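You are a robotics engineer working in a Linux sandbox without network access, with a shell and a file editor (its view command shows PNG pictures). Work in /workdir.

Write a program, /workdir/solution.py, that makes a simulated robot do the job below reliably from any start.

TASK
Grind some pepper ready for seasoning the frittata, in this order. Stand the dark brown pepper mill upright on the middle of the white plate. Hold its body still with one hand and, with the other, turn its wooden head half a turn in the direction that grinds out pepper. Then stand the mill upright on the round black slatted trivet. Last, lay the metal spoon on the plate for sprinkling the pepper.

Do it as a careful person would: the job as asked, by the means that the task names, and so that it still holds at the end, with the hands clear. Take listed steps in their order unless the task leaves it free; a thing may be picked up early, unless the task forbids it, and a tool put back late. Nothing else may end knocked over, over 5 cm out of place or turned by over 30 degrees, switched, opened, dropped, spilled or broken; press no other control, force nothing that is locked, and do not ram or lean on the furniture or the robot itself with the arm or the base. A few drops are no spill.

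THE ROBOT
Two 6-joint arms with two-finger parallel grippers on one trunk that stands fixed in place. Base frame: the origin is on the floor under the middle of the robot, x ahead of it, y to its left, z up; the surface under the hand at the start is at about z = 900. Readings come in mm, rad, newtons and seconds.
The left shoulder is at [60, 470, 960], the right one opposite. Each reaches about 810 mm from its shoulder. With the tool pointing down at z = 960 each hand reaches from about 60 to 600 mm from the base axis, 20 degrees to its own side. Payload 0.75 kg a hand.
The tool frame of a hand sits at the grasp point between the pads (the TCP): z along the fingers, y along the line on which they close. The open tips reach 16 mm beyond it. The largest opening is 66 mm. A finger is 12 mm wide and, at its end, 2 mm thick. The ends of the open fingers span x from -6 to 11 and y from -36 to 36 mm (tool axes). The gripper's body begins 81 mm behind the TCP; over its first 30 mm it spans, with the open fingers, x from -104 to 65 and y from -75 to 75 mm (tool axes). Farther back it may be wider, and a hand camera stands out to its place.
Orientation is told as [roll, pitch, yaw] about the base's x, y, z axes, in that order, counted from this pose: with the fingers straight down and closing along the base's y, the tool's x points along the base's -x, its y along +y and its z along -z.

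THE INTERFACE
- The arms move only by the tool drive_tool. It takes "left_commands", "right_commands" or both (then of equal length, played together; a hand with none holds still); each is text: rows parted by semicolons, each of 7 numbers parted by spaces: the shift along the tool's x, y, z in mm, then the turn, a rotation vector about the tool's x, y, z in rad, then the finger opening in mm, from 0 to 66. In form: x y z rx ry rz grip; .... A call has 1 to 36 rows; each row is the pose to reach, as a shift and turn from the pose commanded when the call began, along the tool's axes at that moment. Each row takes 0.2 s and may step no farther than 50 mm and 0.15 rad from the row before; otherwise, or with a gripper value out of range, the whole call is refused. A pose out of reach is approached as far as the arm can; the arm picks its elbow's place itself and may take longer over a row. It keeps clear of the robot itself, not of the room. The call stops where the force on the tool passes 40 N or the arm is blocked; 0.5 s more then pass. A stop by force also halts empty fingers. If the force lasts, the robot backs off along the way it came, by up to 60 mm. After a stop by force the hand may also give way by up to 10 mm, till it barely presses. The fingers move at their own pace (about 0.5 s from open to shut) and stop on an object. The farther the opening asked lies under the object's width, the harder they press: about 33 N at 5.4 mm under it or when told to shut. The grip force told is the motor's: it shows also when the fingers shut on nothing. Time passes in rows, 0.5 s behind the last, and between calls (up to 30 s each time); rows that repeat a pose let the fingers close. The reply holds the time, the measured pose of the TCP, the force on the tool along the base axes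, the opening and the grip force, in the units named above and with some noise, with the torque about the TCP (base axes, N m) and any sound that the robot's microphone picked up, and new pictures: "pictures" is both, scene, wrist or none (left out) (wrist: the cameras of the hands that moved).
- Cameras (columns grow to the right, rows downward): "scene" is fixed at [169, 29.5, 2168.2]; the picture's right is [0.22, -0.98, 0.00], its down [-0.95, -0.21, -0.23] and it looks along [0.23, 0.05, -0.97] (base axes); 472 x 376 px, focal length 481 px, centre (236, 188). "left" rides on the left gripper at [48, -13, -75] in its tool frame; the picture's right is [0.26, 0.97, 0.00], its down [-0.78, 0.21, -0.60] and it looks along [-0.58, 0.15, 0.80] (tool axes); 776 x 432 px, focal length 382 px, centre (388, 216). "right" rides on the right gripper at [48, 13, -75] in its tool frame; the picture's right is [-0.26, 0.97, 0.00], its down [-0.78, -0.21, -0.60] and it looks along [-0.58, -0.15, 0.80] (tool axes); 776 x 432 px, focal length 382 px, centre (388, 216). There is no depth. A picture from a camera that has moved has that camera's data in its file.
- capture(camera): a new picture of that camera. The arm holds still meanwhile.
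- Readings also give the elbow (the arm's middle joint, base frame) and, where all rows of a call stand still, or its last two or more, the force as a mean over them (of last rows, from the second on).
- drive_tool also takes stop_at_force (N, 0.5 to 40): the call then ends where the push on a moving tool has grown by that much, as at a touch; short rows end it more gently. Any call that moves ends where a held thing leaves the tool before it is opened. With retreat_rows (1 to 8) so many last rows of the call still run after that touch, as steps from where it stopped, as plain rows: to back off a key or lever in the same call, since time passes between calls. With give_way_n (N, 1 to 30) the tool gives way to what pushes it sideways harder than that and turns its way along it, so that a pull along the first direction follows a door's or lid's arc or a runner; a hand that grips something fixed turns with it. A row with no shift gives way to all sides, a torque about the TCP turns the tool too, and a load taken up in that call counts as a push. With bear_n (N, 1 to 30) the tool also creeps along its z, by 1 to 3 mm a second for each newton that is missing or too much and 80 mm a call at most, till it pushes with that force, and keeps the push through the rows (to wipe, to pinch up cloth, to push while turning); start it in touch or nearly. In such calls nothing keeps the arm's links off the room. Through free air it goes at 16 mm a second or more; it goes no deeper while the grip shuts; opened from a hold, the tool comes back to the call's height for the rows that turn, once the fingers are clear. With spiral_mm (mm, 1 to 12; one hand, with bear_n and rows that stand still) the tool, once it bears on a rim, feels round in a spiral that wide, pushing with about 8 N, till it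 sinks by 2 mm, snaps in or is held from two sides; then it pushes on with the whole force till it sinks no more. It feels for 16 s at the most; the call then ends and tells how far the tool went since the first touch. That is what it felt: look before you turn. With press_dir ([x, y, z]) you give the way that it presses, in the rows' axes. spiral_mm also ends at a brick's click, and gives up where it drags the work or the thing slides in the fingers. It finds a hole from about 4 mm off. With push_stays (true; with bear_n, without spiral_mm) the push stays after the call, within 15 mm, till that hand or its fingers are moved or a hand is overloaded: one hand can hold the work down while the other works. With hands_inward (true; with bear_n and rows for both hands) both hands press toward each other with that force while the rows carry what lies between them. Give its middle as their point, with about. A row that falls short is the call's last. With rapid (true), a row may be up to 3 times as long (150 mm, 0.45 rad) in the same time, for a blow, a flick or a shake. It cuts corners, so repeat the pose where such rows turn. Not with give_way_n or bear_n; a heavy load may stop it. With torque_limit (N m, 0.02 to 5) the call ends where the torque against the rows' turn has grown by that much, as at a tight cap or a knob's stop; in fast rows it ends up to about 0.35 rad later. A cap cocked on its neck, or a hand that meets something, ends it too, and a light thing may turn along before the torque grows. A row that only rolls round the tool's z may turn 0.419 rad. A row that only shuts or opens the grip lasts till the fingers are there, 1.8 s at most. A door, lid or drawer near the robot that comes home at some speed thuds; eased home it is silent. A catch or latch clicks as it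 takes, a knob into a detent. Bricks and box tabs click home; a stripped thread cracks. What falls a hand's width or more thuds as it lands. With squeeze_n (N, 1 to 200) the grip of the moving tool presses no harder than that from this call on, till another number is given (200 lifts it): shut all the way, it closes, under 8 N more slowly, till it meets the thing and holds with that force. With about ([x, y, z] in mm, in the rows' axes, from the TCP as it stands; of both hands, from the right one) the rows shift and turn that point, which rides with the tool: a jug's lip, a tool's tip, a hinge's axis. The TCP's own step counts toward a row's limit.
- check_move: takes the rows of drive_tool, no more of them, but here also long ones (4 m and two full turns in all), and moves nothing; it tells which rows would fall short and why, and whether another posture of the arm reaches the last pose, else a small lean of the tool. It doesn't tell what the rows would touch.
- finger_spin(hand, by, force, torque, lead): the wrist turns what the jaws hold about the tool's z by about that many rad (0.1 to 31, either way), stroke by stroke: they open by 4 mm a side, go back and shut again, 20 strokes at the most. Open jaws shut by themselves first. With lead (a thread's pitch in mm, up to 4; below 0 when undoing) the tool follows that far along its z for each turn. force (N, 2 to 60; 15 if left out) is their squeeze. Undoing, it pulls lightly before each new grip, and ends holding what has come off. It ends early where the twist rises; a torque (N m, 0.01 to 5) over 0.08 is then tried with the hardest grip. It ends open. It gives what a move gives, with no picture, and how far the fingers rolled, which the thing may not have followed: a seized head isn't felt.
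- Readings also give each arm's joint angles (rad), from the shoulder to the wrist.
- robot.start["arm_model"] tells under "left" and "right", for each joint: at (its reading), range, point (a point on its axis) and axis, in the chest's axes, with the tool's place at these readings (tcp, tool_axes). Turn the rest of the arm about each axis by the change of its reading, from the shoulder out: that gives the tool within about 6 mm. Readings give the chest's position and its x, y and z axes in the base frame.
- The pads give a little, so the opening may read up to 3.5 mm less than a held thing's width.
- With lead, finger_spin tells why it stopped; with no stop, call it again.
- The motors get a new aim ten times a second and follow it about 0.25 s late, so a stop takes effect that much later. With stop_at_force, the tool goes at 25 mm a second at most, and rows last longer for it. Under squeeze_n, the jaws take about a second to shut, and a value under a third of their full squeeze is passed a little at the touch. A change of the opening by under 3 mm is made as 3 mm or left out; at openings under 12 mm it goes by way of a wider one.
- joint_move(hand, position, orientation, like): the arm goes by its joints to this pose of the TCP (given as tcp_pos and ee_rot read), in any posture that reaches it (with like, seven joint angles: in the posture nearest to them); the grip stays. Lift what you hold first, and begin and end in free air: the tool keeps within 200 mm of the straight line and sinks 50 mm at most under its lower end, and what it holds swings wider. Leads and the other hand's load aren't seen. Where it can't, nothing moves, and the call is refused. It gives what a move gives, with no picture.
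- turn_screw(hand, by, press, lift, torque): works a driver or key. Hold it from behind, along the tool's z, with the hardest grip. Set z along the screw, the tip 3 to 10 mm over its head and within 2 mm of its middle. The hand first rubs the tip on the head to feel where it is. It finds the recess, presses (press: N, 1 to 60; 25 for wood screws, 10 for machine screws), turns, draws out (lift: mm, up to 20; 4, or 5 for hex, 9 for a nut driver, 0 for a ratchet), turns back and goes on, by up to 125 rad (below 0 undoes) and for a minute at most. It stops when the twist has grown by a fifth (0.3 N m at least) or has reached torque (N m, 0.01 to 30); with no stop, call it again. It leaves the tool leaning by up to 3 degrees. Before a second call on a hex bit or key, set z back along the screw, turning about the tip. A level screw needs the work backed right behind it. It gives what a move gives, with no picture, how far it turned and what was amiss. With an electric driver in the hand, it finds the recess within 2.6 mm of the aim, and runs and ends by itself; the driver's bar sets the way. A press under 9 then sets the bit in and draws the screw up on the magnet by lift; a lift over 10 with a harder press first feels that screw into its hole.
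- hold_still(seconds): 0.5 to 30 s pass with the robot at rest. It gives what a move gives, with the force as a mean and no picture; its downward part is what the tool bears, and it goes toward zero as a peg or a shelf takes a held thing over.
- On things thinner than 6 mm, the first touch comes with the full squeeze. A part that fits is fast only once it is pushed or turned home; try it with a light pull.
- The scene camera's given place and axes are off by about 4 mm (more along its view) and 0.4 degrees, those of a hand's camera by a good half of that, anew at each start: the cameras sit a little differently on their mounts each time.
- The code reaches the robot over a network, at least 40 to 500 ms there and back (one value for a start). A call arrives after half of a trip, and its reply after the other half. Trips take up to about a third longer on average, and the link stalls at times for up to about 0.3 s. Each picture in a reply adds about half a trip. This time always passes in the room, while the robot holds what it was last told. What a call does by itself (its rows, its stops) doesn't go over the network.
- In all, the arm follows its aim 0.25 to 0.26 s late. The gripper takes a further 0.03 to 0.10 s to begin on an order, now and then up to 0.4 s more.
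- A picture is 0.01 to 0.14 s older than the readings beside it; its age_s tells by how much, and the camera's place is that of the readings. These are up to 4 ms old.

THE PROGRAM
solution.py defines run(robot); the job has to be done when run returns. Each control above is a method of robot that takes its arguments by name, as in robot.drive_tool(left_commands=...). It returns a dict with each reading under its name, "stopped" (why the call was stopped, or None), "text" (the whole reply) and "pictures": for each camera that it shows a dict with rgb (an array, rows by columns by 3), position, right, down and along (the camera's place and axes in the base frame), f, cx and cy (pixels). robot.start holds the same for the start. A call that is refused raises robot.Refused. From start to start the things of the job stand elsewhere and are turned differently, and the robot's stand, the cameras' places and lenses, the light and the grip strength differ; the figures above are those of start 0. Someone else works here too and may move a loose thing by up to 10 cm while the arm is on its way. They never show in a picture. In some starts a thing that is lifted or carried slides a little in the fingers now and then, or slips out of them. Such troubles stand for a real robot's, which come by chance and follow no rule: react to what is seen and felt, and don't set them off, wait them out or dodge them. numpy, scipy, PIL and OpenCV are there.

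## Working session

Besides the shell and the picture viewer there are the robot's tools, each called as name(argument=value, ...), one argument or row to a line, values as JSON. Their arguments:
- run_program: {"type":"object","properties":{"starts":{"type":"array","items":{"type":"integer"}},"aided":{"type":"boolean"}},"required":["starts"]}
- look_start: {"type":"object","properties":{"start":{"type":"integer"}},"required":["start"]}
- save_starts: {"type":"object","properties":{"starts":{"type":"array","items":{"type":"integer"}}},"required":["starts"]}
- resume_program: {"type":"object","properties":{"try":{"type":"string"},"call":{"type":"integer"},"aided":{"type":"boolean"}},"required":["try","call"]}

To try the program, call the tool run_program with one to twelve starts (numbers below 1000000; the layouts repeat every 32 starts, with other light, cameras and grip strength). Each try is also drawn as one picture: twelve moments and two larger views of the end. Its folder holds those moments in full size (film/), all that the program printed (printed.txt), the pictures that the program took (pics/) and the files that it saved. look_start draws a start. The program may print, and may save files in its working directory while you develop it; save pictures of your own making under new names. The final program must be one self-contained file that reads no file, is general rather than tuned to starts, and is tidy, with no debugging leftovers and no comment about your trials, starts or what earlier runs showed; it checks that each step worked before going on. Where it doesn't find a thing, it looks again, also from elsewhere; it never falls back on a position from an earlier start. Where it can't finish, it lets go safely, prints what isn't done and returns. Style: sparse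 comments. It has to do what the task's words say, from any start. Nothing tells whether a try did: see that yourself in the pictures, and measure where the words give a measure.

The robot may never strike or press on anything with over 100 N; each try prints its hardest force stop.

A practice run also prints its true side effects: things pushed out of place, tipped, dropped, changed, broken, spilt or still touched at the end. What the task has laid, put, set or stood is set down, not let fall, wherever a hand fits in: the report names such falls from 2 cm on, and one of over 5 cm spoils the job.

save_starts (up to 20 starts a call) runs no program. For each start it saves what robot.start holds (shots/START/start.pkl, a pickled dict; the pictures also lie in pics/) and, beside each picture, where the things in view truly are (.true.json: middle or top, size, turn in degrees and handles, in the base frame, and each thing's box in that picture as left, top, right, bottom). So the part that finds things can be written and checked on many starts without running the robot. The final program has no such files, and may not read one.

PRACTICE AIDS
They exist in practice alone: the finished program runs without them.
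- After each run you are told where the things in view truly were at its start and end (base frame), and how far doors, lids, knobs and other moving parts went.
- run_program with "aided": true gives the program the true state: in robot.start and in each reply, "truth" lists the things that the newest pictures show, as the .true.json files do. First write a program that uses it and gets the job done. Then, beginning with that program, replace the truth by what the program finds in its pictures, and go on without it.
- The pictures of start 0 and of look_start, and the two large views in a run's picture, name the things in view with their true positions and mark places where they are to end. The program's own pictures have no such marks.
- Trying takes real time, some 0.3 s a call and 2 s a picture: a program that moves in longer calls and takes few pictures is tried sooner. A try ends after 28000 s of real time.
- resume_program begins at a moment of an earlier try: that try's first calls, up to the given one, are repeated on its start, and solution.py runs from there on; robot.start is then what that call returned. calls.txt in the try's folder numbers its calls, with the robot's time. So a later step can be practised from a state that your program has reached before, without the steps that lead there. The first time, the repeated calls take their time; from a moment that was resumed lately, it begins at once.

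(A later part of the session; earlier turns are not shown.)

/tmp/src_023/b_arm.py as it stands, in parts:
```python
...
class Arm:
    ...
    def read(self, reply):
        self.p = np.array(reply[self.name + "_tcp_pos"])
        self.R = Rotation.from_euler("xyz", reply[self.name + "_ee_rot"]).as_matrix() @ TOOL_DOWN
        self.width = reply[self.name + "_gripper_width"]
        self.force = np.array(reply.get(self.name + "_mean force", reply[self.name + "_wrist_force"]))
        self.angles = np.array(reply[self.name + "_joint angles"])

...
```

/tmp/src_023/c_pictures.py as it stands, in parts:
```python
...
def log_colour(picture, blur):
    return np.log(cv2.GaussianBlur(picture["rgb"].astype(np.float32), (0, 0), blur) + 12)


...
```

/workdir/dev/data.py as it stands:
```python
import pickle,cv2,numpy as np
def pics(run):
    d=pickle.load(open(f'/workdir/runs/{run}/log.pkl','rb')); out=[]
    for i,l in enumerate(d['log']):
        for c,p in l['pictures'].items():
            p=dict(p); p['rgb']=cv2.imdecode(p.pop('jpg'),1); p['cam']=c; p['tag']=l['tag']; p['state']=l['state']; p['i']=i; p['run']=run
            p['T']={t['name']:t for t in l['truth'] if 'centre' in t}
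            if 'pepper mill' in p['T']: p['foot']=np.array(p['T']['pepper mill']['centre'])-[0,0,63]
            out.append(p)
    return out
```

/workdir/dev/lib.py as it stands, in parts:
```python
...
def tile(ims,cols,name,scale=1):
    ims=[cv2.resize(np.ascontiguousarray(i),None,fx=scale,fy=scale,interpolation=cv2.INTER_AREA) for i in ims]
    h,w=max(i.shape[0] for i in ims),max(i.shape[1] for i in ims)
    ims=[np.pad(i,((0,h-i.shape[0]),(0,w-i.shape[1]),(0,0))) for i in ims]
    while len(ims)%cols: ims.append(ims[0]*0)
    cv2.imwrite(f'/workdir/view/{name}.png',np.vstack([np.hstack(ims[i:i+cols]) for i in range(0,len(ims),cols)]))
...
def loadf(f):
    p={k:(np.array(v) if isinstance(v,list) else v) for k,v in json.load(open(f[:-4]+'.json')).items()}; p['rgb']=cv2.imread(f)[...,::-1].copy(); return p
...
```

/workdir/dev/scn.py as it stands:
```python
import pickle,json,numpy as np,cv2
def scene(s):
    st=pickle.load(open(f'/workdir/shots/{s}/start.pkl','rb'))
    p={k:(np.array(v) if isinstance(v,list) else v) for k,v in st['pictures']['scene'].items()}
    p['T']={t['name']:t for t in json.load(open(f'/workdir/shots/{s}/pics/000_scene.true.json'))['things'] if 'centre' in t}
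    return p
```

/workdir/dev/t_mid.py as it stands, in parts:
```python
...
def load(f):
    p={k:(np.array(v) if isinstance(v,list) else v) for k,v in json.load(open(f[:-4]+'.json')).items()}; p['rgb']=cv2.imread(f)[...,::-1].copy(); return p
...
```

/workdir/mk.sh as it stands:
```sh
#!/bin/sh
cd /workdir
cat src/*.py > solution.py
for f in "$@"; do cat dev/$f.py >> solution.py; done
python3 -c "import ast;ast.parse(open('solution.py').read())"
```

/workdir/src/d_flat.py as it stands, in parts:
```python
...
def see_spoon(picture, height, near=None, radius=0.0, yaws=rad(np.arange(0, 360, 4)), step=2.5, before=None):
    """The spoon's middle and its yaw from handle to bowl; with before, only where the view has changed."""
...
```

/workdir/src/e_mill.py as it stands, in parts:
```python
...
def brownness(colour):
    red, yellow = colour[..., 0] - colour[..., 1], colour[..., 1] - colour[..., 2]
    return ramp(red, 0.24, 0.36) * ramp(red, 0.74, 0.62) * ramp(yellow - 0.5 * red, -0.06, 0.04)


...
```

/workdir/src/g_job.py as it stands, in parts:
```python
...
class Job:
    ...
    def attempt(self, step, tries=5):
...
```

View /workdir/view/a.png

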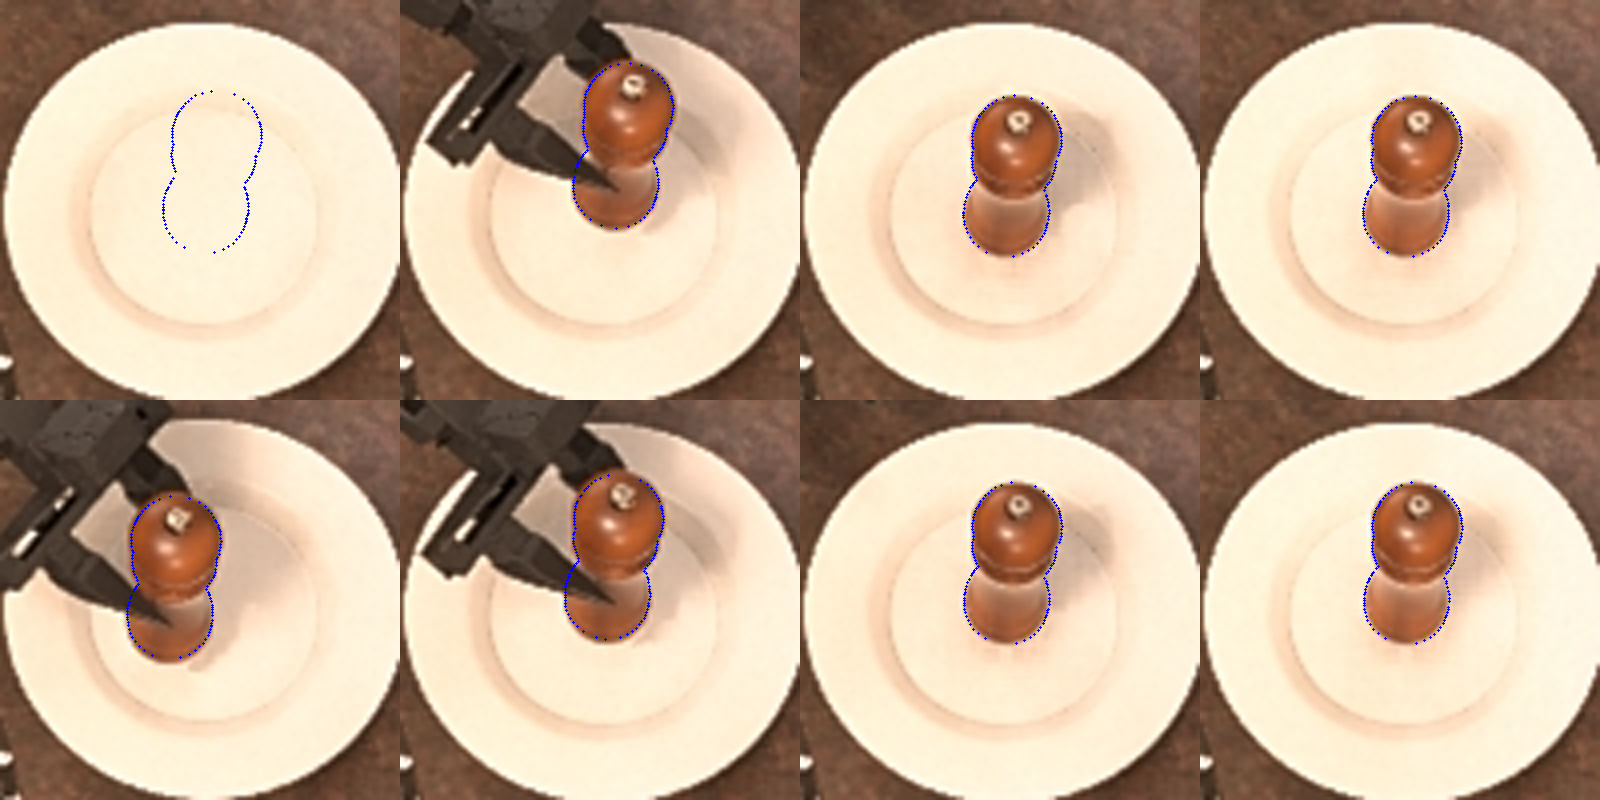

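```bash
cd /workdir && cat > /tmp/v.py <<'E'
exec(open('/workdir/dev/lib.py').read())
p=loadf('/workdir/runs/027_start220/pics/038_scene.png'); c=log_colour(p,1.2)
ims=[p['rgb'][...,::-1],np.dstack([brownness(c)*255]*3).astype(np.uint8),np.dstack([np.clip((c[...,0]-c[...,1])*300,0,255)]*3).astype(np.uint8)]
F=sorted(glob.glob('/workdir/runs/027_start214/pics/*.png'),key=lambda f:int(os.path.basename(f).split('_')[0]))
print([os.path.basename(f)[:-4] for f in F[28:]])
S=[f for f in F if 'scene' in f]
ims+=[cv2.imread(S[0]),cv2.imread(S[-1])]
R=[f for f in F if 'right' in f]
tile(ims,3,'a')
E
python3 /tmp/v.py
```

```text
['115_left', '116_scene', '132_left', '133_scene', '141_scene', '146_left', '148_left', '150_left', '153_left', '157_left', '159_left', '160_scene', '172_left', '173_scene', '181_scene', '184_left', '186_left', '189_left', '191_left', '194_left', '197_left', '199_left', '200_scene', '213_left', '214_scene', '221_scene', '224_scene', '226_right', '228_right', '233_scene', '236_scene', '239_left', '241_left', '245_right', '250_scene', '253_scene', '256_left', '258_left', '262_right', '267_scene', '270_scene', '273_left', '275_left', '278_right', '284_scene', '287_scene', '290_left', '292_left', '294_right', '296_right']
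```

View /workdir/view/a.png

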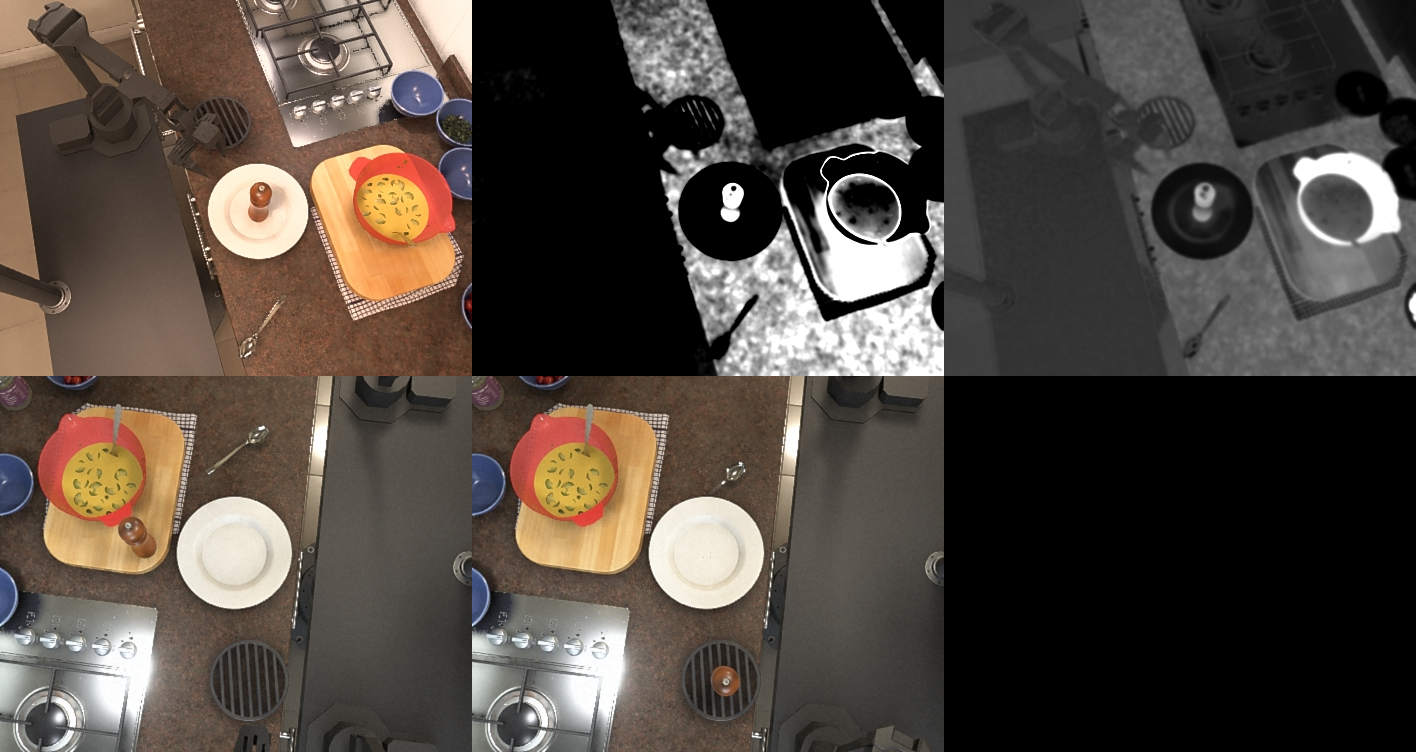

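save_starts(
  starts=[214,220,216,218,219,300,301,302,303,304,305,306,307,308,309,310,311,312,313,314],
)

```text
shots/214: start.pkl, pics/000_scene.true.json, pics/000_right.true.json, pics/000_left.true.json
shots/220: start.pkl, pics/000_scene.true.json, pics/000_right.true.json, pics/000_left.true.json
shots/216: start.pkl, pics/000_scene.true.json, pics/000_right.true.json, pics/000_left.true.json
shots/218: start.pkl, pics/000_scene.true.json, pics/000_right.true.json, pics/000_left.true.json
shots/219: start.pkl, pics/000_scene.true.json, pics/000_right.true.json, pics/000_left.true.json
shots/300: start.pkl, pics/000_scene.true.json, pics/000_right.true.json, pics/000_left.true.json
shots/301: start.pkl, pics/000_scene.true.json, pics/000_right.true.json, pics/000_left.true.json
shots/302: start.pkl, pics/000_scene.true.json, pics/000_right.true.json, pics/000_left.true.json
shots/303: start.pkl, pics/000_scene.true.json, pics/000_right.true.json, pics/000_left.true.json
shots/304: start.pkl, pics/000_scene.true.json, pics/000_right.true.json, pics/000_left.true.json
shots/305: start.pkl, pics/000_scene.true.json, pics/000_right.true.json, pics/000_left.true.json
shots/306: start.pkl, pics/000_scene.true.json, pics/000_right.true.json, pics/000_left.true.json
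shots/307: start.pkl, pics/000_scene.true.json, pics/000_right.true.json, pics/000_left.true.json
shots/308: start.pkl, pics/000_scene.true.json, pics/000_right.true.json, pics/000_left.true.json
shots/309: start.pkl, pics/000_scene.true.json, pics/000_right.true.json, pics/000_left.true.json
shots/310: start.pkl, pics/000_scene.true.json, pics/000_right.true.json, pics/000_left.true.json
shots/311: start.pkl, pics/000_scene.true.json, pics/000_right.true.json, pics/000_left.true.json
shots/312: start.pkl, pics/000_scene.true.json, pics/000_right.true.json, pics/000_left.true.json
shots/313: start.pkl, pics/000_scene.true.json, pics/000_right.true.json, pics/000_left.true.json
shots/314: start.pkl, pics/000_scene.true.json, pics/000_right.true.json, pics/000_left.true.json
```

```bash
cd /workdir && cat >> dev/lib.py <<'E'
def pics(d,c=''): return sorted(glob.glob(f'/workdir/runs/{d}/pics/*{c}.png'),key=lambda f:int(os.path.basename(f).split('_')[0]))
E
cat > /tmp/v.py <<'E'
exec(open('/workdir/dev/lib.py').read())
ims=[]
for s in (216,218,219):
    F=pics(f'027_start{s}'); print([os.path.basename(f)[:-4] for f in F[-22:]])
    S=[f for f in F if 'scene' in f]
    for f in S[-6:]:
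        sp=see_spoon(loadf(f),910); print(os.path.basename(f),sp.place,round(np.degrees(sp.yaw)),round(sp.score,2))
    i=F.index(S[-4]); 
    ims+=[cv2.imread(f) for f in F[i-2:i]]+[cv2.imread(F[i+1])]
tile(ims,3,'a',.65)
E
python3 /tmp/v.py
```

```text
['110_left', '113_left', '115_left', '118_left', '122_left', '124_left', '125_scene', '139_left', '141_scene', '146_scene', '148_right', '150_right', '152_right', '155_right', '171_scene', '173_right', '175_right', '177_right', '180_right', '193_scene', '207_scene', '208_scene']
141_scene.png [ 403.5 -297.4  910. ] 256 0.66
146_scene.png [ 403.3 -297.8  910. ] 256 0.65
171_scene.png [ 393.1 -290.8  910. ] 244 0.7
193_scene.png [ 687.5 -503.8  910. ] 172 0.37
207_scene.png [ 575.  -525.3  910. ] 32 0.35
208_scene.png [ 688.7 -504.5  910. ] 172 0.34
['103_left', '106_left', '108_left', '111_left', '115_left', '117_left', '118_scene', '134_left', '135_scene', '140_scene', '142_right', '144_right', '147_right', '149_right', '166_scene', '168_right', '170_right', '172_right', '175_right', '188_scene', '206_scene', '207_scene']
135_scene.png [ 368.4 -243.1  910. ] 200 0.63
140_scene.png [ 368.6 -243.1  910. ] 200 0.65
166_scene.png [ 366.1 -229.4  910. ] 188 0.64
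188_scene.png [242.3 607.  910. ] 136 0.24
206_scene.png [240.2 609.3 910. ] 136 0.23
207_scene.png [242.  606.6 910. ] 136 0.24
['106_left', '109_left', '111_left', '114_left', '118_left', '120_left', '121_scene', '136_left', '137_scene', '142_scene', '144_right', '146_right', '149_right', '151_right', '167_scene', '169_right', '171_right', '173_right', '176_right', '189_scene', '207_scene', '208_scene']
137_scene.png [ 389.2 -232.9  910. ] 288 0.77
142_scene.png [ 389.2 -232.8  910. ] 288 0.78
167_scene.png [ 371.8 -235.4  910. ] 276 0.82
189_scene.png [ 293.2 -230.4  910. ] 244 0.2
207_scene.png [431.1 568.3 910. ] 164 0.2
208_scene.png [431.3 567.8 910. ] 164 0.19
```

View /workdir/view/a.png

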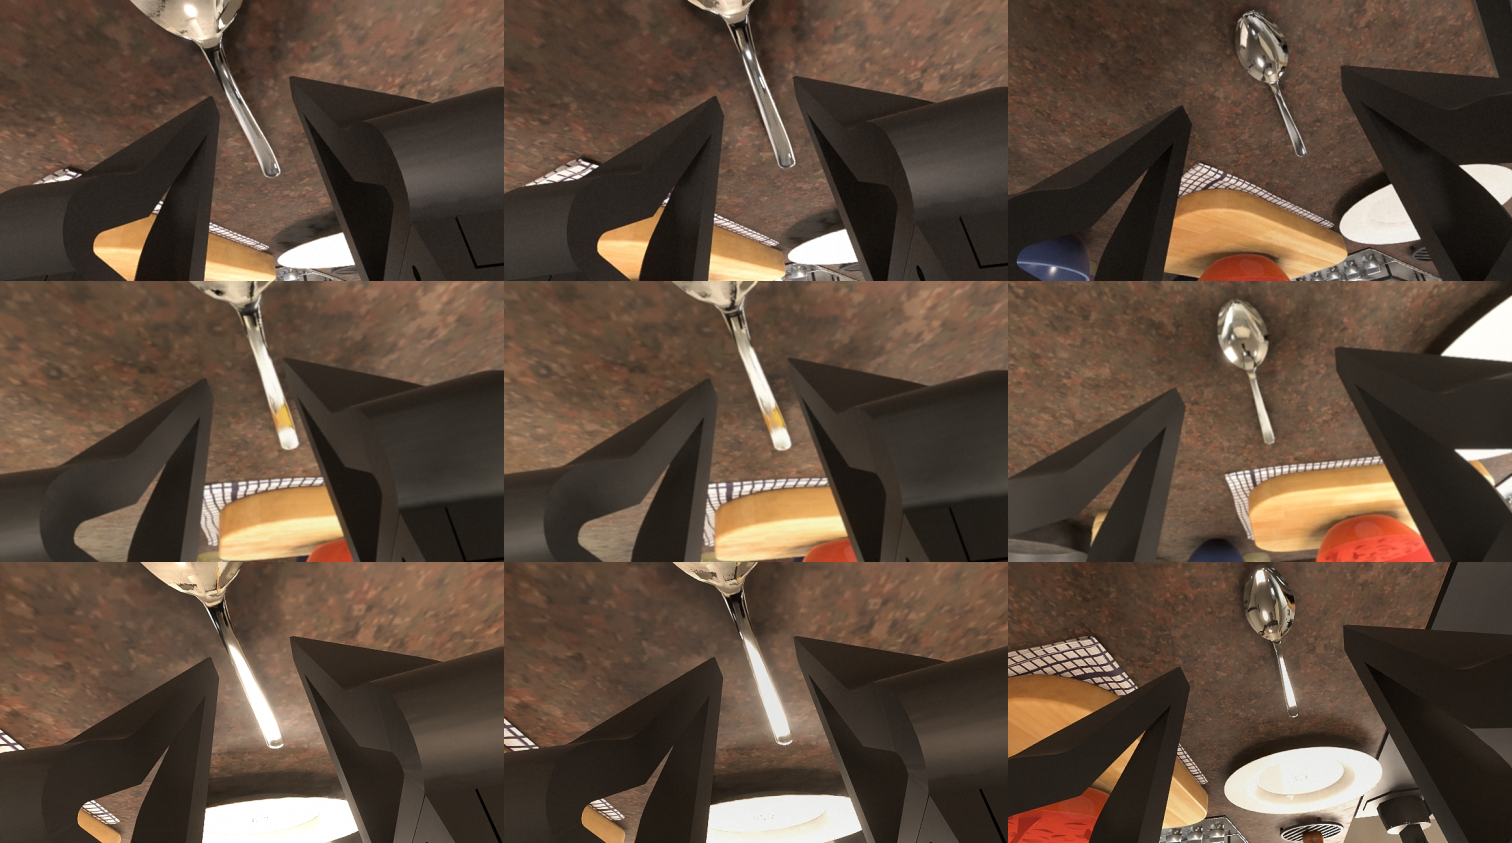

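```bash
cd /workdir && cat > dev/x_spoon.py <<'E'
def _run(robot):
    job=Job(robot); print(job.attempt(job.lay_spoon,3),job.attempt(job.clear))
E
./mk.sh hook x_spoon
```

```text
(no output)
```

run_program(
  starts=[216,218,214],
  aided=true,
)

```text
start 216: the program ran to its end; ended at 95 s after 50 calls; force stops 0; side effects: none; picture: runs/029_start216/film.png
truly, at the start (base frame, mm): pepper mill middle [592.0, 68.0, 1001.0], turned -90.0 degrees; dinner plate middle [385.0, 50.0, 912.0], turned -90.0 degrees; pepper mill head middle [592.0, 68.0, 1090.0], turned to 0.0 degrees (shut 0.0, open 360.0); trivet top [417.0, 355.0, 918.0], turned -62.0 degrees; spoon middle [405.0, -295.0, 909.0], turned -103.0 degrees; trivet middle [417.0, 355.0, 909.0], turned -62.0 degrees; salt mill head middle [630.0, -510.0, 1052.0], turned to 0.0 degrees (shut 0.0, open 360.0); oven temperature dial middle [219.0, 530.0, 796.0], turned to 0.0 degrees (shut 0.0, open 260.0); salt mill middle [630.0, -510.0, 963.0], turned -90.0 degrees; back left burner knob middle [598.0, 308.0, 917.0], turned to 0.0 degrees (shut 0.0, open 180.0)
truly, at the end (base frame, mm): pepper mill middle [592.0, 68.0, 1001.0], turned -90.0 degrees; dinner plate middle [390.0, 46.0, 912.0], turned -88.0 degrees; pepper mill head middle [592.0, 68.0, 1090.0], turned to 0.0 degrees (shut 0.0, open 360.0); trivet top [417.0, 355.0, 918.0], turned -62.0 degrees; spoon middle [378.0, 34.0, 921.0], turned -123.0 degrees; trivet middle [417.0, 355.0, 909.0], turned -62.0 degrees; salt mill nut middle [630.0, -510.0, 1084.0], turned to 0.0 degrees (shut 0.0, open 180.0); salt mill head middle [630.0, -510.0, 1052.0], turned to 0.0 degrees (shut 0.0, open 360.0);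 oven temperature dial middle [219.0, 530.0, 796.0], turned to 0.0 degrees (shut 0.0, open 260.0); salt mill middle [630.0, -510.0, 963.0], turned -90.0 degrees; back left burner knob middle [598.0, 308.0, 917.0], turned to 0.0 degrees (shut 0.0, open 180.0)
truly, parts that move: pepper mill head turns from 0 (shut) to 360 (open) degrees: 0 at the start, 0 to 0 on the way, 0 at the end; salt mill head turns from 0 (shut) to 360 (open) degrees: 0 at the start, 0 to 0 on the way, 0 at the end; oven temperature dial turns from 0 (shut) to 260 (open) degrees: 0 at the start, 0 to 0 on the way, 0 at the end; back left burner knob turns from 0 (shut) to 180 (open) degrees: 0 at the start, 0 to 0 on the way, 0 at the end; top drawer unit drawer slides from 0 (shut) to 475 (open) mm: 0 at the start, 0 to 0 on the way, 0 at the end; pepper mill nut turns from 0 (shut) to 180 (open) degrees: 0 at the start, 0 to 0 on the way, 0 at the end; salt mill nut turns from 0 (shut) to 180 (open) degrees: 0 at the start, 0 to 0 on the way, 0 at the end
Setback: the spoon is not where it was.
True True

start 218: the program ran to its end; ended at 66 s after 44 calls; force stops 0; side effects: none; picture: runs/029_start218/film.png
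truly, at the start (base frame, mm): pepper mill middle [592.0, 68.0, 1001.0], turned -90.0 degrees; dinner plate middle [385.0, 50.0, 912.0], turned -90.0 degrees; pepper mill head middle [592.0, 68.0, 1090.0], turned to 0.0 degrees (shut 0.0, open 360.0); trivet top [459.0, 362.0, 918.0], turned -87.0 degrees; spoon middle [371.0, -248.0, 909.0], turned -160.0 degrees; trivet middle [459.0, 362.0, 909.0], turned -87.0 degrees; salt mill nut middle [630.0, -510.0, 1084.0], turned to 0.0 degrees (shut 0.0, open 180.0); salt mill head middle [630.0, -510.0, 1052.0], turned to 0.0 degrees (shut 0.0, open 360.0); salt mill middle [630.0, -510.0, 963.0], turned -90.0 degrees; back left burner knob middle [598.0, 308.0, 917.0], turned to 0.0 degrees (shut 0.0, open 180.0)
truly, at the end (base frame, mm): pepper mill middle [592.0, 68.0, 1001.0], turned -90.0 degrees; dinner plate middle [385.0, 50.0, 912.0], turned -90.0 degrees; pepper mill head middle [592.0, 68.0, 1090.0], turned to 0.0 degrees (shut 0.0, open 360.0); trivet top [459.0, 362.0, 918.0], turned -87.0 degrees; spoon middle [374.0, 44.0, 920.0], turned -133.0 degrees; trivet middle [459.0, 362.0, 909.0], turned -87.0 degrees; salt mill nut middle [630.0, -510.0, 1084.0], turned to 0.0 degrees (shut 0.0, open 180.0); salt mill head middle [630.0, -510.0, 1052.0], turned to 0.0 degrees (shut 0.0, open 360.0); salt mill middle [630.0, -510.0, 963.0], turned -90.0 degrees; back left burner knob middle [598.0, 308.0, 917.0], turned to 0.0 degrees (shut 0.0, open 180.0)
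truly, parts that move: pepper mill head turns from 0 (shut) to 360 (open) degrees: 0 at the start, 0 to 0 on the way, 0 at the end; salt mill nut turns from 0 (shut) to 180 (open) degrees: 0 at the start, 0 to 0 on the way, 0 at the end; salt mill head turns from 0 (shut) to 360 (open) degrees: 0 at the start, 0 to 0 on the way, 0 at the end; back left burner knob turns from 0 (shut) to 180 (open) degrees: 0 at the start, 0 to 0 on the way, 0 at the end; pepper mill nut turns from 0 (shut) to 180 (open) degrees: 0 at the start, 0 to 0 on the way, 0 at the end
True True

start 214: the program ran to its end; ended at 61 s after 39 calls; force stops 0; side effects: none; picture: runs/029_start214/film.png
truly, at the start (base frame, mm): pepper mill middle [592.0, 68.0, 1001.0], turned -90.0 degrees; dinner plate middle [385.0, 50.0, 912.0], turned -90.0 degrees; pepper mill head middle [592.0, 68.0, 1090.0], turned to 0.0 degrees (shut 0.0, open 360.0); trivet top [315.0, 338.0, 918.0], turned 101.0 degrees; spoon middle [411.0, -210.0, 909.0], turned -137.0 degrees; trivet middle [315.0, 338.0, 909.0], turned 101.0 degrees; salt mill head middle [630.0, -510.0, 1052.0], turned to 0.0 degrees (shut 0.0, open 360.0); salt mill middle [630.0, -510.0, 963.0], turned -90.0 degrees; back left burner knob middle [598.0, 308.0, 917.0], turned to 0.0 degrees (shut 0.0, open 180.0)
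truly, at the end (base frame, mm): pepper mill middle [592.0, 68.0, 1001.0], turned -90.0 degrees; dinner plate middle [385.0, 50.0, 912.0], turned -90.0 degrees; pepper mill head middle [592.0, 68.0, 1090.0], turned to 0.0 degrees (shut 0.0, open 360.0); trivet top [315.0, 338.0, 918.0], turned 101.0 degrees; spoon middle [382.0, 40.0, 921.0], turned -125.0 degrees; trivet middle [315.0, 338.0, 909.0], turned 101.0 degrees; salt mill nut middle [630.0, -510.0, 1084.0], turned to 0.0 degrees (shut 0.0, open 180.0); salt mill head middle [630.0, -510.0, 1052.0], turned to 0.0 degrees (shut 0.0, open 360.0); salt mill middle [630.0, -510.0, 963.0], turned -90.0 degrees; back left burner knob middle [598.0, 308.0, 917.0], turned to 0.0 degrees (shut 0.0, open 180.0)
truly, parts that move: pepper mill head turns from 0 (shut) to 360 (open) degrees: 0 at the start, 0 to 0 on the way, 0 at the end; salt mill head turns from 0 (shut) to 360 (open) degrees: 0 at the start, 0 to 0 on the way, 0 at the end; back left burner knob turns from 0 (shut) to 180 (open) degrees: 0 at the start, 0 to 0 on the way, 0 at the end; top drawer unit drawer slides from 0 (shut) to 475 (open) mm: 0 at the start, 0 to 0 on the way, 0 at the end; pepper mill nut turns from 0 (shut) to 180 (open) degrees: 0 at the start, 0 to 0 on the way, 0 at the end; salt mill nut turns from 0 (shut) to 180 (open) degrees: 0 at the start, 0 to 0 on the way, 0 at the end
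True True
```

```bash
cd /workdir && for s in 216 218; do grep -v "TRUE [dpt]" runs/028_start$s/trace.txt | cut -c1-170 | head -32; done; python3 - <<'E'
import pickle
L=pickle.load(open('/workdir/runs/028_start216/log.pkl','rb'))['log']
for i,l in enumerate(L[8:26]):
    s=l['state']; print(i+9,l['call'],s['right_tcp_pos'],s['right_gripper_width'],s['right_gripper_force'],s['right_wrist_force'],s.get('stopped'))
E
```

```text
grep: runs/028_start216/trace.txt: No such file or directory
grep: runs/028_start218/trace.txt: No such file or directory
Traceback (most recent call last):
  File "<stdin>", line 2, in <module>
FileNotFoundError: [Errno 2] No such file or directory: '/workdir/runs/028_start216/log.pkl'
```

```bash
cd /workdir && grep -v "TRUE [dpt]" runs/029_start216/trace.txt | cut -c1-150 | head -24; ls runs/027_start218/pics | tail -24 | paste -sd' '; sed -n 116,150p runs/027_start218/calls.txt | paste -sd'|'
```

```text
[3]    TRUE spoon [405.0, -295.0, 909.0] tilt 0 yaw -103.0
[3] see_plate 0.93 [382.3  46.3 924. ] 0
[3] see_spoon 0.21 [320.6 -21.5 920. ] 288
[3] see_spoon 0.68 [ 403.5 -297.   910. ] 256
[4] move right [ 380.5 -389.2 1030. ] err [ 0.4 -0.5 -1.9] [-0.1 -0.2 -0. ] lean 10 st 0.68 w 66.0 F [ 3. -1.  7.]
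[5] see_spoon 0.68 [ 396.3 -301.2  910. ] 262
[5] fit_spoon 0.84 [ 397.5 -298.2  905. ] d [ 1.2  3.  -5. ] -99
[6] move right [ 382.2 -397.   959.7] err [ 0.6 -2.6  0.7] [-0.5 -0.  -0.3] lean 17 st 0.61 w 66.0 F [3. 1. 7.]
[7]    TRUE spoon [458.0, -365.0, 909.0] tilt 17 yaw -94.0
[7] fit_spoon 0.08 [ 398.3 -299.9  905.9] d [ 0.8 -1.6  0.9] -98
[7] fit_spoon 0.08 [ 398.5 -298.3  906.7] d [ 1.  -0.1  1.7] -98
[7] FAILED the spoon is not where it was
[8] move right [ 380.4 -409.5  994.7] err [-1.3  0.7  1.7] [-0.2 -0.2  0.3] lean 17 st 0.63 w 66.0 F [-1.  1. -9.]
[9] move right [ 376.7 -418.5 1030.7] err [ 2.9 -0.6  0.5] [0.  0.  0.2] lean 16 st 0.67 w 66.0 F [-1.  1. -9.]
[10] move right [ 350.  -437.  1160.2] err [-1.1 -2.5 -4. ] [-0.1  0.1 -0.4] lean 16 st 0.80 w 66.0 F [-11.   2. -11.]
[11] move right [ 295.1 -470.1 1190.2] err [-2.2  0.2  2.4] [ 0.  -0.2  0.4] lean 0 st 0.81 w 66.0 F [  0.  -1. -10.]
[12] see_plate 0.93 [382.3  46.3 924. ] 0
[12] see_spoon 0.22 [323.5 -22.8 920. ] 292
[12] see_spoon 0.63 [ 455.7 -364.2  910. ] 264
[12] see_spoon 0.62 [ 455.8 -361.3  917. ] 264
[13] move right [ 445.8 -458.7 1030. ] err [-1.3  1.   0.4] [-0.1  0.1  0.1] lean 10 st 0.77 w 66.0 F [-15.   2.  -7.]
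[14] see_spoon 0.81 [ 449.9 -370.7  910. ] 270
[14] fit_spoon 0.72 [ 450.1 -361.3  894. ] d [  0.2   9.5 -16. ] -91
[14] fit_spoon 0.72 [ 450.1 -361.4  894.4] d [ -5.7   2.8 -15.6] -91
142_right.json 142_right.png 144_right.json 144_right.png 147_right.json 147_right.png 149_right.json 149_right.png 166_scene.json 166_scene.png 168_right.json 168_right.png 170_right.json 170_right.png 172_right.json 172_right.png 175_right.json 175_right.png 188_scene.json 188_scene.png 206_scene.json 206_scene.png 207_scene.json 207_scene.png
116 188.6 s drive_tool|117 188.8 s capture|118 193.6 s drive_tool|119 193.7 s capture|120 195.7 s drive_tool|121 195.9 s capture|122 198.9 s drive_tool|123 199.1 s capture|124 200.6 s drive_tool|125 200.7 s capture|126 202.2 s drive_tool|127 203.5 s drive_tool|128 204.8 s drive_tool|129 206.0 s drive_tool|130 207.3 s drive_tool|131 208.6 s drive_tool|132 209.8 s drive_tool|133 210.9 s drive_tool|134 214.6 s drive_tool|135 216.5 s drive_tool|136 218.3 s drive_tool|137 220.2 s drive_tool|138 222.7 s drive_tool|139 226.1 s drive_tool|140 226.3 s capture|141 232.6 s drive_tool|142 232.8 s capture|143 234.7 s drive_tool|144 234.9 s capture|145 238.0 s drive_tool|146 238.1 s capture|147 239.6 s drive_tool|148 239.8 s capture|149 241.2 s drive_tool|150 242.5 s drive_tool
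```

```bash
cd /workdir && cat > solution.py <<'E'
def run(robot):
    s = robot.start
    print({k: v for k, v in s.items() if k.startswith("right") and "joint" not in k or k in ("stopped", "clock")})
    print([t for t in robot.capture(camera="right").get("truth", []) if t["name"] == "spoon"])
E
```

```text
(no output)
```

resume_program(
  try="027_start218",
  call=132,
  aided=true,
)

```text
start 218: the program ran to its end; ended at 210 s after 1 calls; force stops 0; side effects: none; picture: runs/030_start218/film.png
truly, at the start (base frame, mm): pepper mill middle [592.0, 68.0, 1001.0], turned -90.0 degrees; dinner plate middle [385.0, 50.0, 912.0], turned -90.0 degrees; pepper mill head middle [592.0, 68.0, 1090.0], turned to 0.0 degrees (shut 0.0, open 360.0); trivet top [459.0, 362.0, 918.0], turned -87.0 degrees; spoon middle [371.0, -248.0, 909.0], turned -160.0 degrees; trivet middle [459.0, 362.0, 909.0], turned -87.0 degrees; salt mill nut middle [630.0, -510.0, 1084.0], turned to 0.0 degrees (shut 0.0, open 180.0); salt mill head middle [630.0, -510.0, 1052.0], turned to 0.0 degrees (shut 0.0, open 360.0); salt mill middle [630.0, -510.0, 963.0], turned -90.0 degrees; back left burner knob middle [598.0, 308.0, 917.0], turned to 0.0 degrees (shut 0.0, open 180.0)
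truly, at the end (base frame, mm): pepper mill middle [462.0, 364.0, 981.0], turned -73.0 degrees; dinner plate middle [385.0, 50.0, 912.0], turned -90.0 degrees; pepper mill head middle [462.0, 364.0, 1070.0], turned to 186.3 degrees (shut 0.0, open 360.0); trivet top [459.0, 362.0, 918.0], turned -87.0 degrees; spoon middle [371.0, -248.0, 909.0], turned -160.0 degrees; pepper mill nut middle [462.0, 364.0, 1102.0], turned to 0.0 degrees (shut 0.0, open 180.0); trivet middle [459.0, 362.0, 909.0], turned -87.0 degrees; courgette slice middle [638.0, -53.0, 984.0], turned -23.0 degrees; courgette slice middle [664.0, -83.0, 985.0], turned 156.0 degrees; table fork middle [679.0, -148.0, 1028.0], turned 63.0 degrees; checked tea towel middle [692.0, -129.0, 901.0], its own corners [[849.0, 22.0, 901.0], [810.0, -255.0, 901.0], [835.0, -231.0, 902.0], [853.0, 47.0, 904.0]], 50% lying open; wooden chopping board middle [688.0, -70.0, 920.0], turned -91.0 degrees; courgette slice middle [678.0, -49.0, 985.0], turned 138.0 degrees; courgette slice middle [658.0, -15.0, 985.0], turned 151.0 degrees; red mixing bowl middle [702.0, -62.0, 1005.0], turned -55.0 degrees; courgette slice middle [736.0, -123.0, 985.0], turned 94.0 degrees
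truly, parts that move: pepper mill head turns from 0 (shut) to 360 (open) degrees: 0 at the start, 0 to 186.3 on the way, 186.3 at the end; salt mill nut turns from 0 (shut) to 180 (open) degrees: 0 at the start, 0 to 0 on the way, 0 at the end; salt mill head turns from 0 (shut) to 360 (open) degrees: 0 at the start, 0 to 0 on the way, 0 at the end; back left burner knob turns from 0 (shut) to 180 (open) degrees: 0 at the start, 0 to 0 on the way, 0 at the end; pepper mill nut turns from 0 (shut) to 180 (open) degrees: 0 at the start, 0 to 0 on the way, 0 at the end; front left burner knob turns from 0 (shut) to 180 (open) degrees: 0 at the start, 0 to 0 on the way, 0 at the end; back middle burner knob turns from 0 (shut) to 180 (open) degrees: 0 at the start, 0 to 0 on the way, 0 at the end; front middle burner knob turns from 0 (shut) to 180 (open) degrees: 0 at the start, 0 to 0 on the way, 0 at the end
{'stopped': None, 'clock': 209.8, 'right_tcp_pos': [369.3, -256.5, 915.8], 'right_ee_rot': [0.004, -0.302, 0.323], 'right_wrist_force': [-4.0, -1.0, 25.2], 'right_mean force': [-3.42, -1.46, 26.4], 'right_ft_torque': [-0.72, 0.47, -0.29], 'right_gripper_width': 32.2, 'right_gripper_force': 1.1, 'right_elbow': [107.9, -433.1, 1260.0]}
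[{'name': 'spoon', 'centre': [371.0, -248.0, 909.0], 'size': [189.0, 39.0, 18.0], 'yaw': -160.0, 'tilt': 0, 'foot_top_z': [900.0, 918.0], 'handles': [[396.0, -239.0, 908.0]]}]
```

resume_program(
  try="027_start218",
  call=133,
  aided=true,
)

```text
start 218: the program ran to its end; ended at 211 s after 1 calls; force stops 0; side effects: none; picture: runs/031_start218/film.png
truly, at the start (base frame, mm): pepper mill middle [592.0, 68.0, 1001.0], turned -90.0 degrees; dinner plate middle [385.0, 50.0, 912.0], turned -90.0 degrees; pepper mill head middle [592.0, 68.0, 1090.0], turned to 0.0 degrees (shut 0.0, open 360.0); trivet top [459.0, 362.0, 918.0], turned -87.0 degrees; spoon middle [371.0, -248.0, 909.0], turned -160.0 degrees; trivet middle [459.0, 362.0, 909.0], turned -87.0 degrees; salt mill nut middle [630.0, -510.0, 1084.0], turned to 0.0 degrees (shut 0.0, open 180.0); salt mill head middle [630.0, -510.0, 1052.0], turned to 0.0 degrees (shut 0.0, open 360.0); salt mill middle [630.0, -510.0, 963.0], turned -90.0 degrees; back left burner knob middle [598.0, 308.0, 917.0], turned to 0.0 degrees (shut 0.0, open 180.0)
truly, at the end (base frame, mm): pepper mill middle [462.0, 364.0, 981.0], turned -73.0 degrees; dinner plate middle [385.0, 50.0, 912.0], turned -90.0 degrees; pepper mill head middle [462.0, 364.0, 1070.0], turned to 186.3 degrees (shut 0.0, open 360.0); trivet top [459.0, 362.0, 918.0], turned -87.0 degrees; spoon middle [371.0, -248.0, 909.0], turned -160.0 degrees; pepper mill nut middle [462.0, 364.0, 1102.0], turned to 0.0 degrees (shut 0.0, open 180.0); trivet middle [459.0, 362.0, 909.0], turned -87.0 degrees; courgette slice middle [638.0, -53.0, 984.0], turned -23.0 degrees; courgette slice middle [664.0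, -83.0, 985.0], turned 156.0 degrees; table fork middle [679.0, -148.0, 1028.0], turned 63.0 degrees; checked tea towel middle [692.0, -129.0, 901.0], its own corners [[849.0, 22.0, 901.0], [810.0, -255.0, 901.0], [835.0, -231.0, 902.0], [853.0, 47.0, 904.0]], 50% lying open; wooden chopping board middle [688.0, -70.0, 920.0], turned -91.0 degrees; courgette slice middle [678.0, -49.0, 985.0], turned 138.0 degrees; courgette slice middle [658.0, -15.0, 985.0], turned 151.0 degrees; red mixing bowl middle [702.0, -62.0, 1005.0], turned -55.0 degrees; courgette slice middle [736.0, -123.0, 985.0], turned 94.0 degrees
truly, parts that move: pepper mill head turns from 0 (shut) to 360 (open) degrees: 0 at the start, 0 to 186.3 on the way, 186.3 at the end; salt mill nut turns from 0 (shut) to 180 (open) degrees: 0 at the start, 0 to 0 on the way, 0 at the end; salt mill head turns from 0 (shut) to 360 (open) degrees: 0 at the start, 0 to 0 on the way, 0 at the end; back left burner knob turns from 0 (shut) to 180 (open) degrees: 0 at the start, 0 to 0 on the way, 0 at the end; pepper mill nut turns from 0 (shut) to 180 (open) degrees: 0 at the start, 0 to 0 on the way, 0 at the end
{'stopped': None, 'clock': 210.9, 'right_tcp_pos': [369.0, -256.6, 916.1], 'right_ee_rot': [0.002, -0.3, 0.326], 'right_wrist_force': [-4.6, -4.0, 3.0], 'right_ft_torque': [0.14, -0.4, 0.01], 'right_gripper_width': 32.0, 'right_gripper_force': 0.1, 'right_elbow': [107.8, -433.0, 1260.1]}
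[{'name': 'spoon', 'centre': [371.0, -248.0, 909.0], 'size': [189.0, 39.0, 18.0], 'yaw': -160.0, 'tilt': 0, 'foot_top_z': [900.0, 918.0], 'handles': [[396.0, -239.0, 908.0]]}]
```

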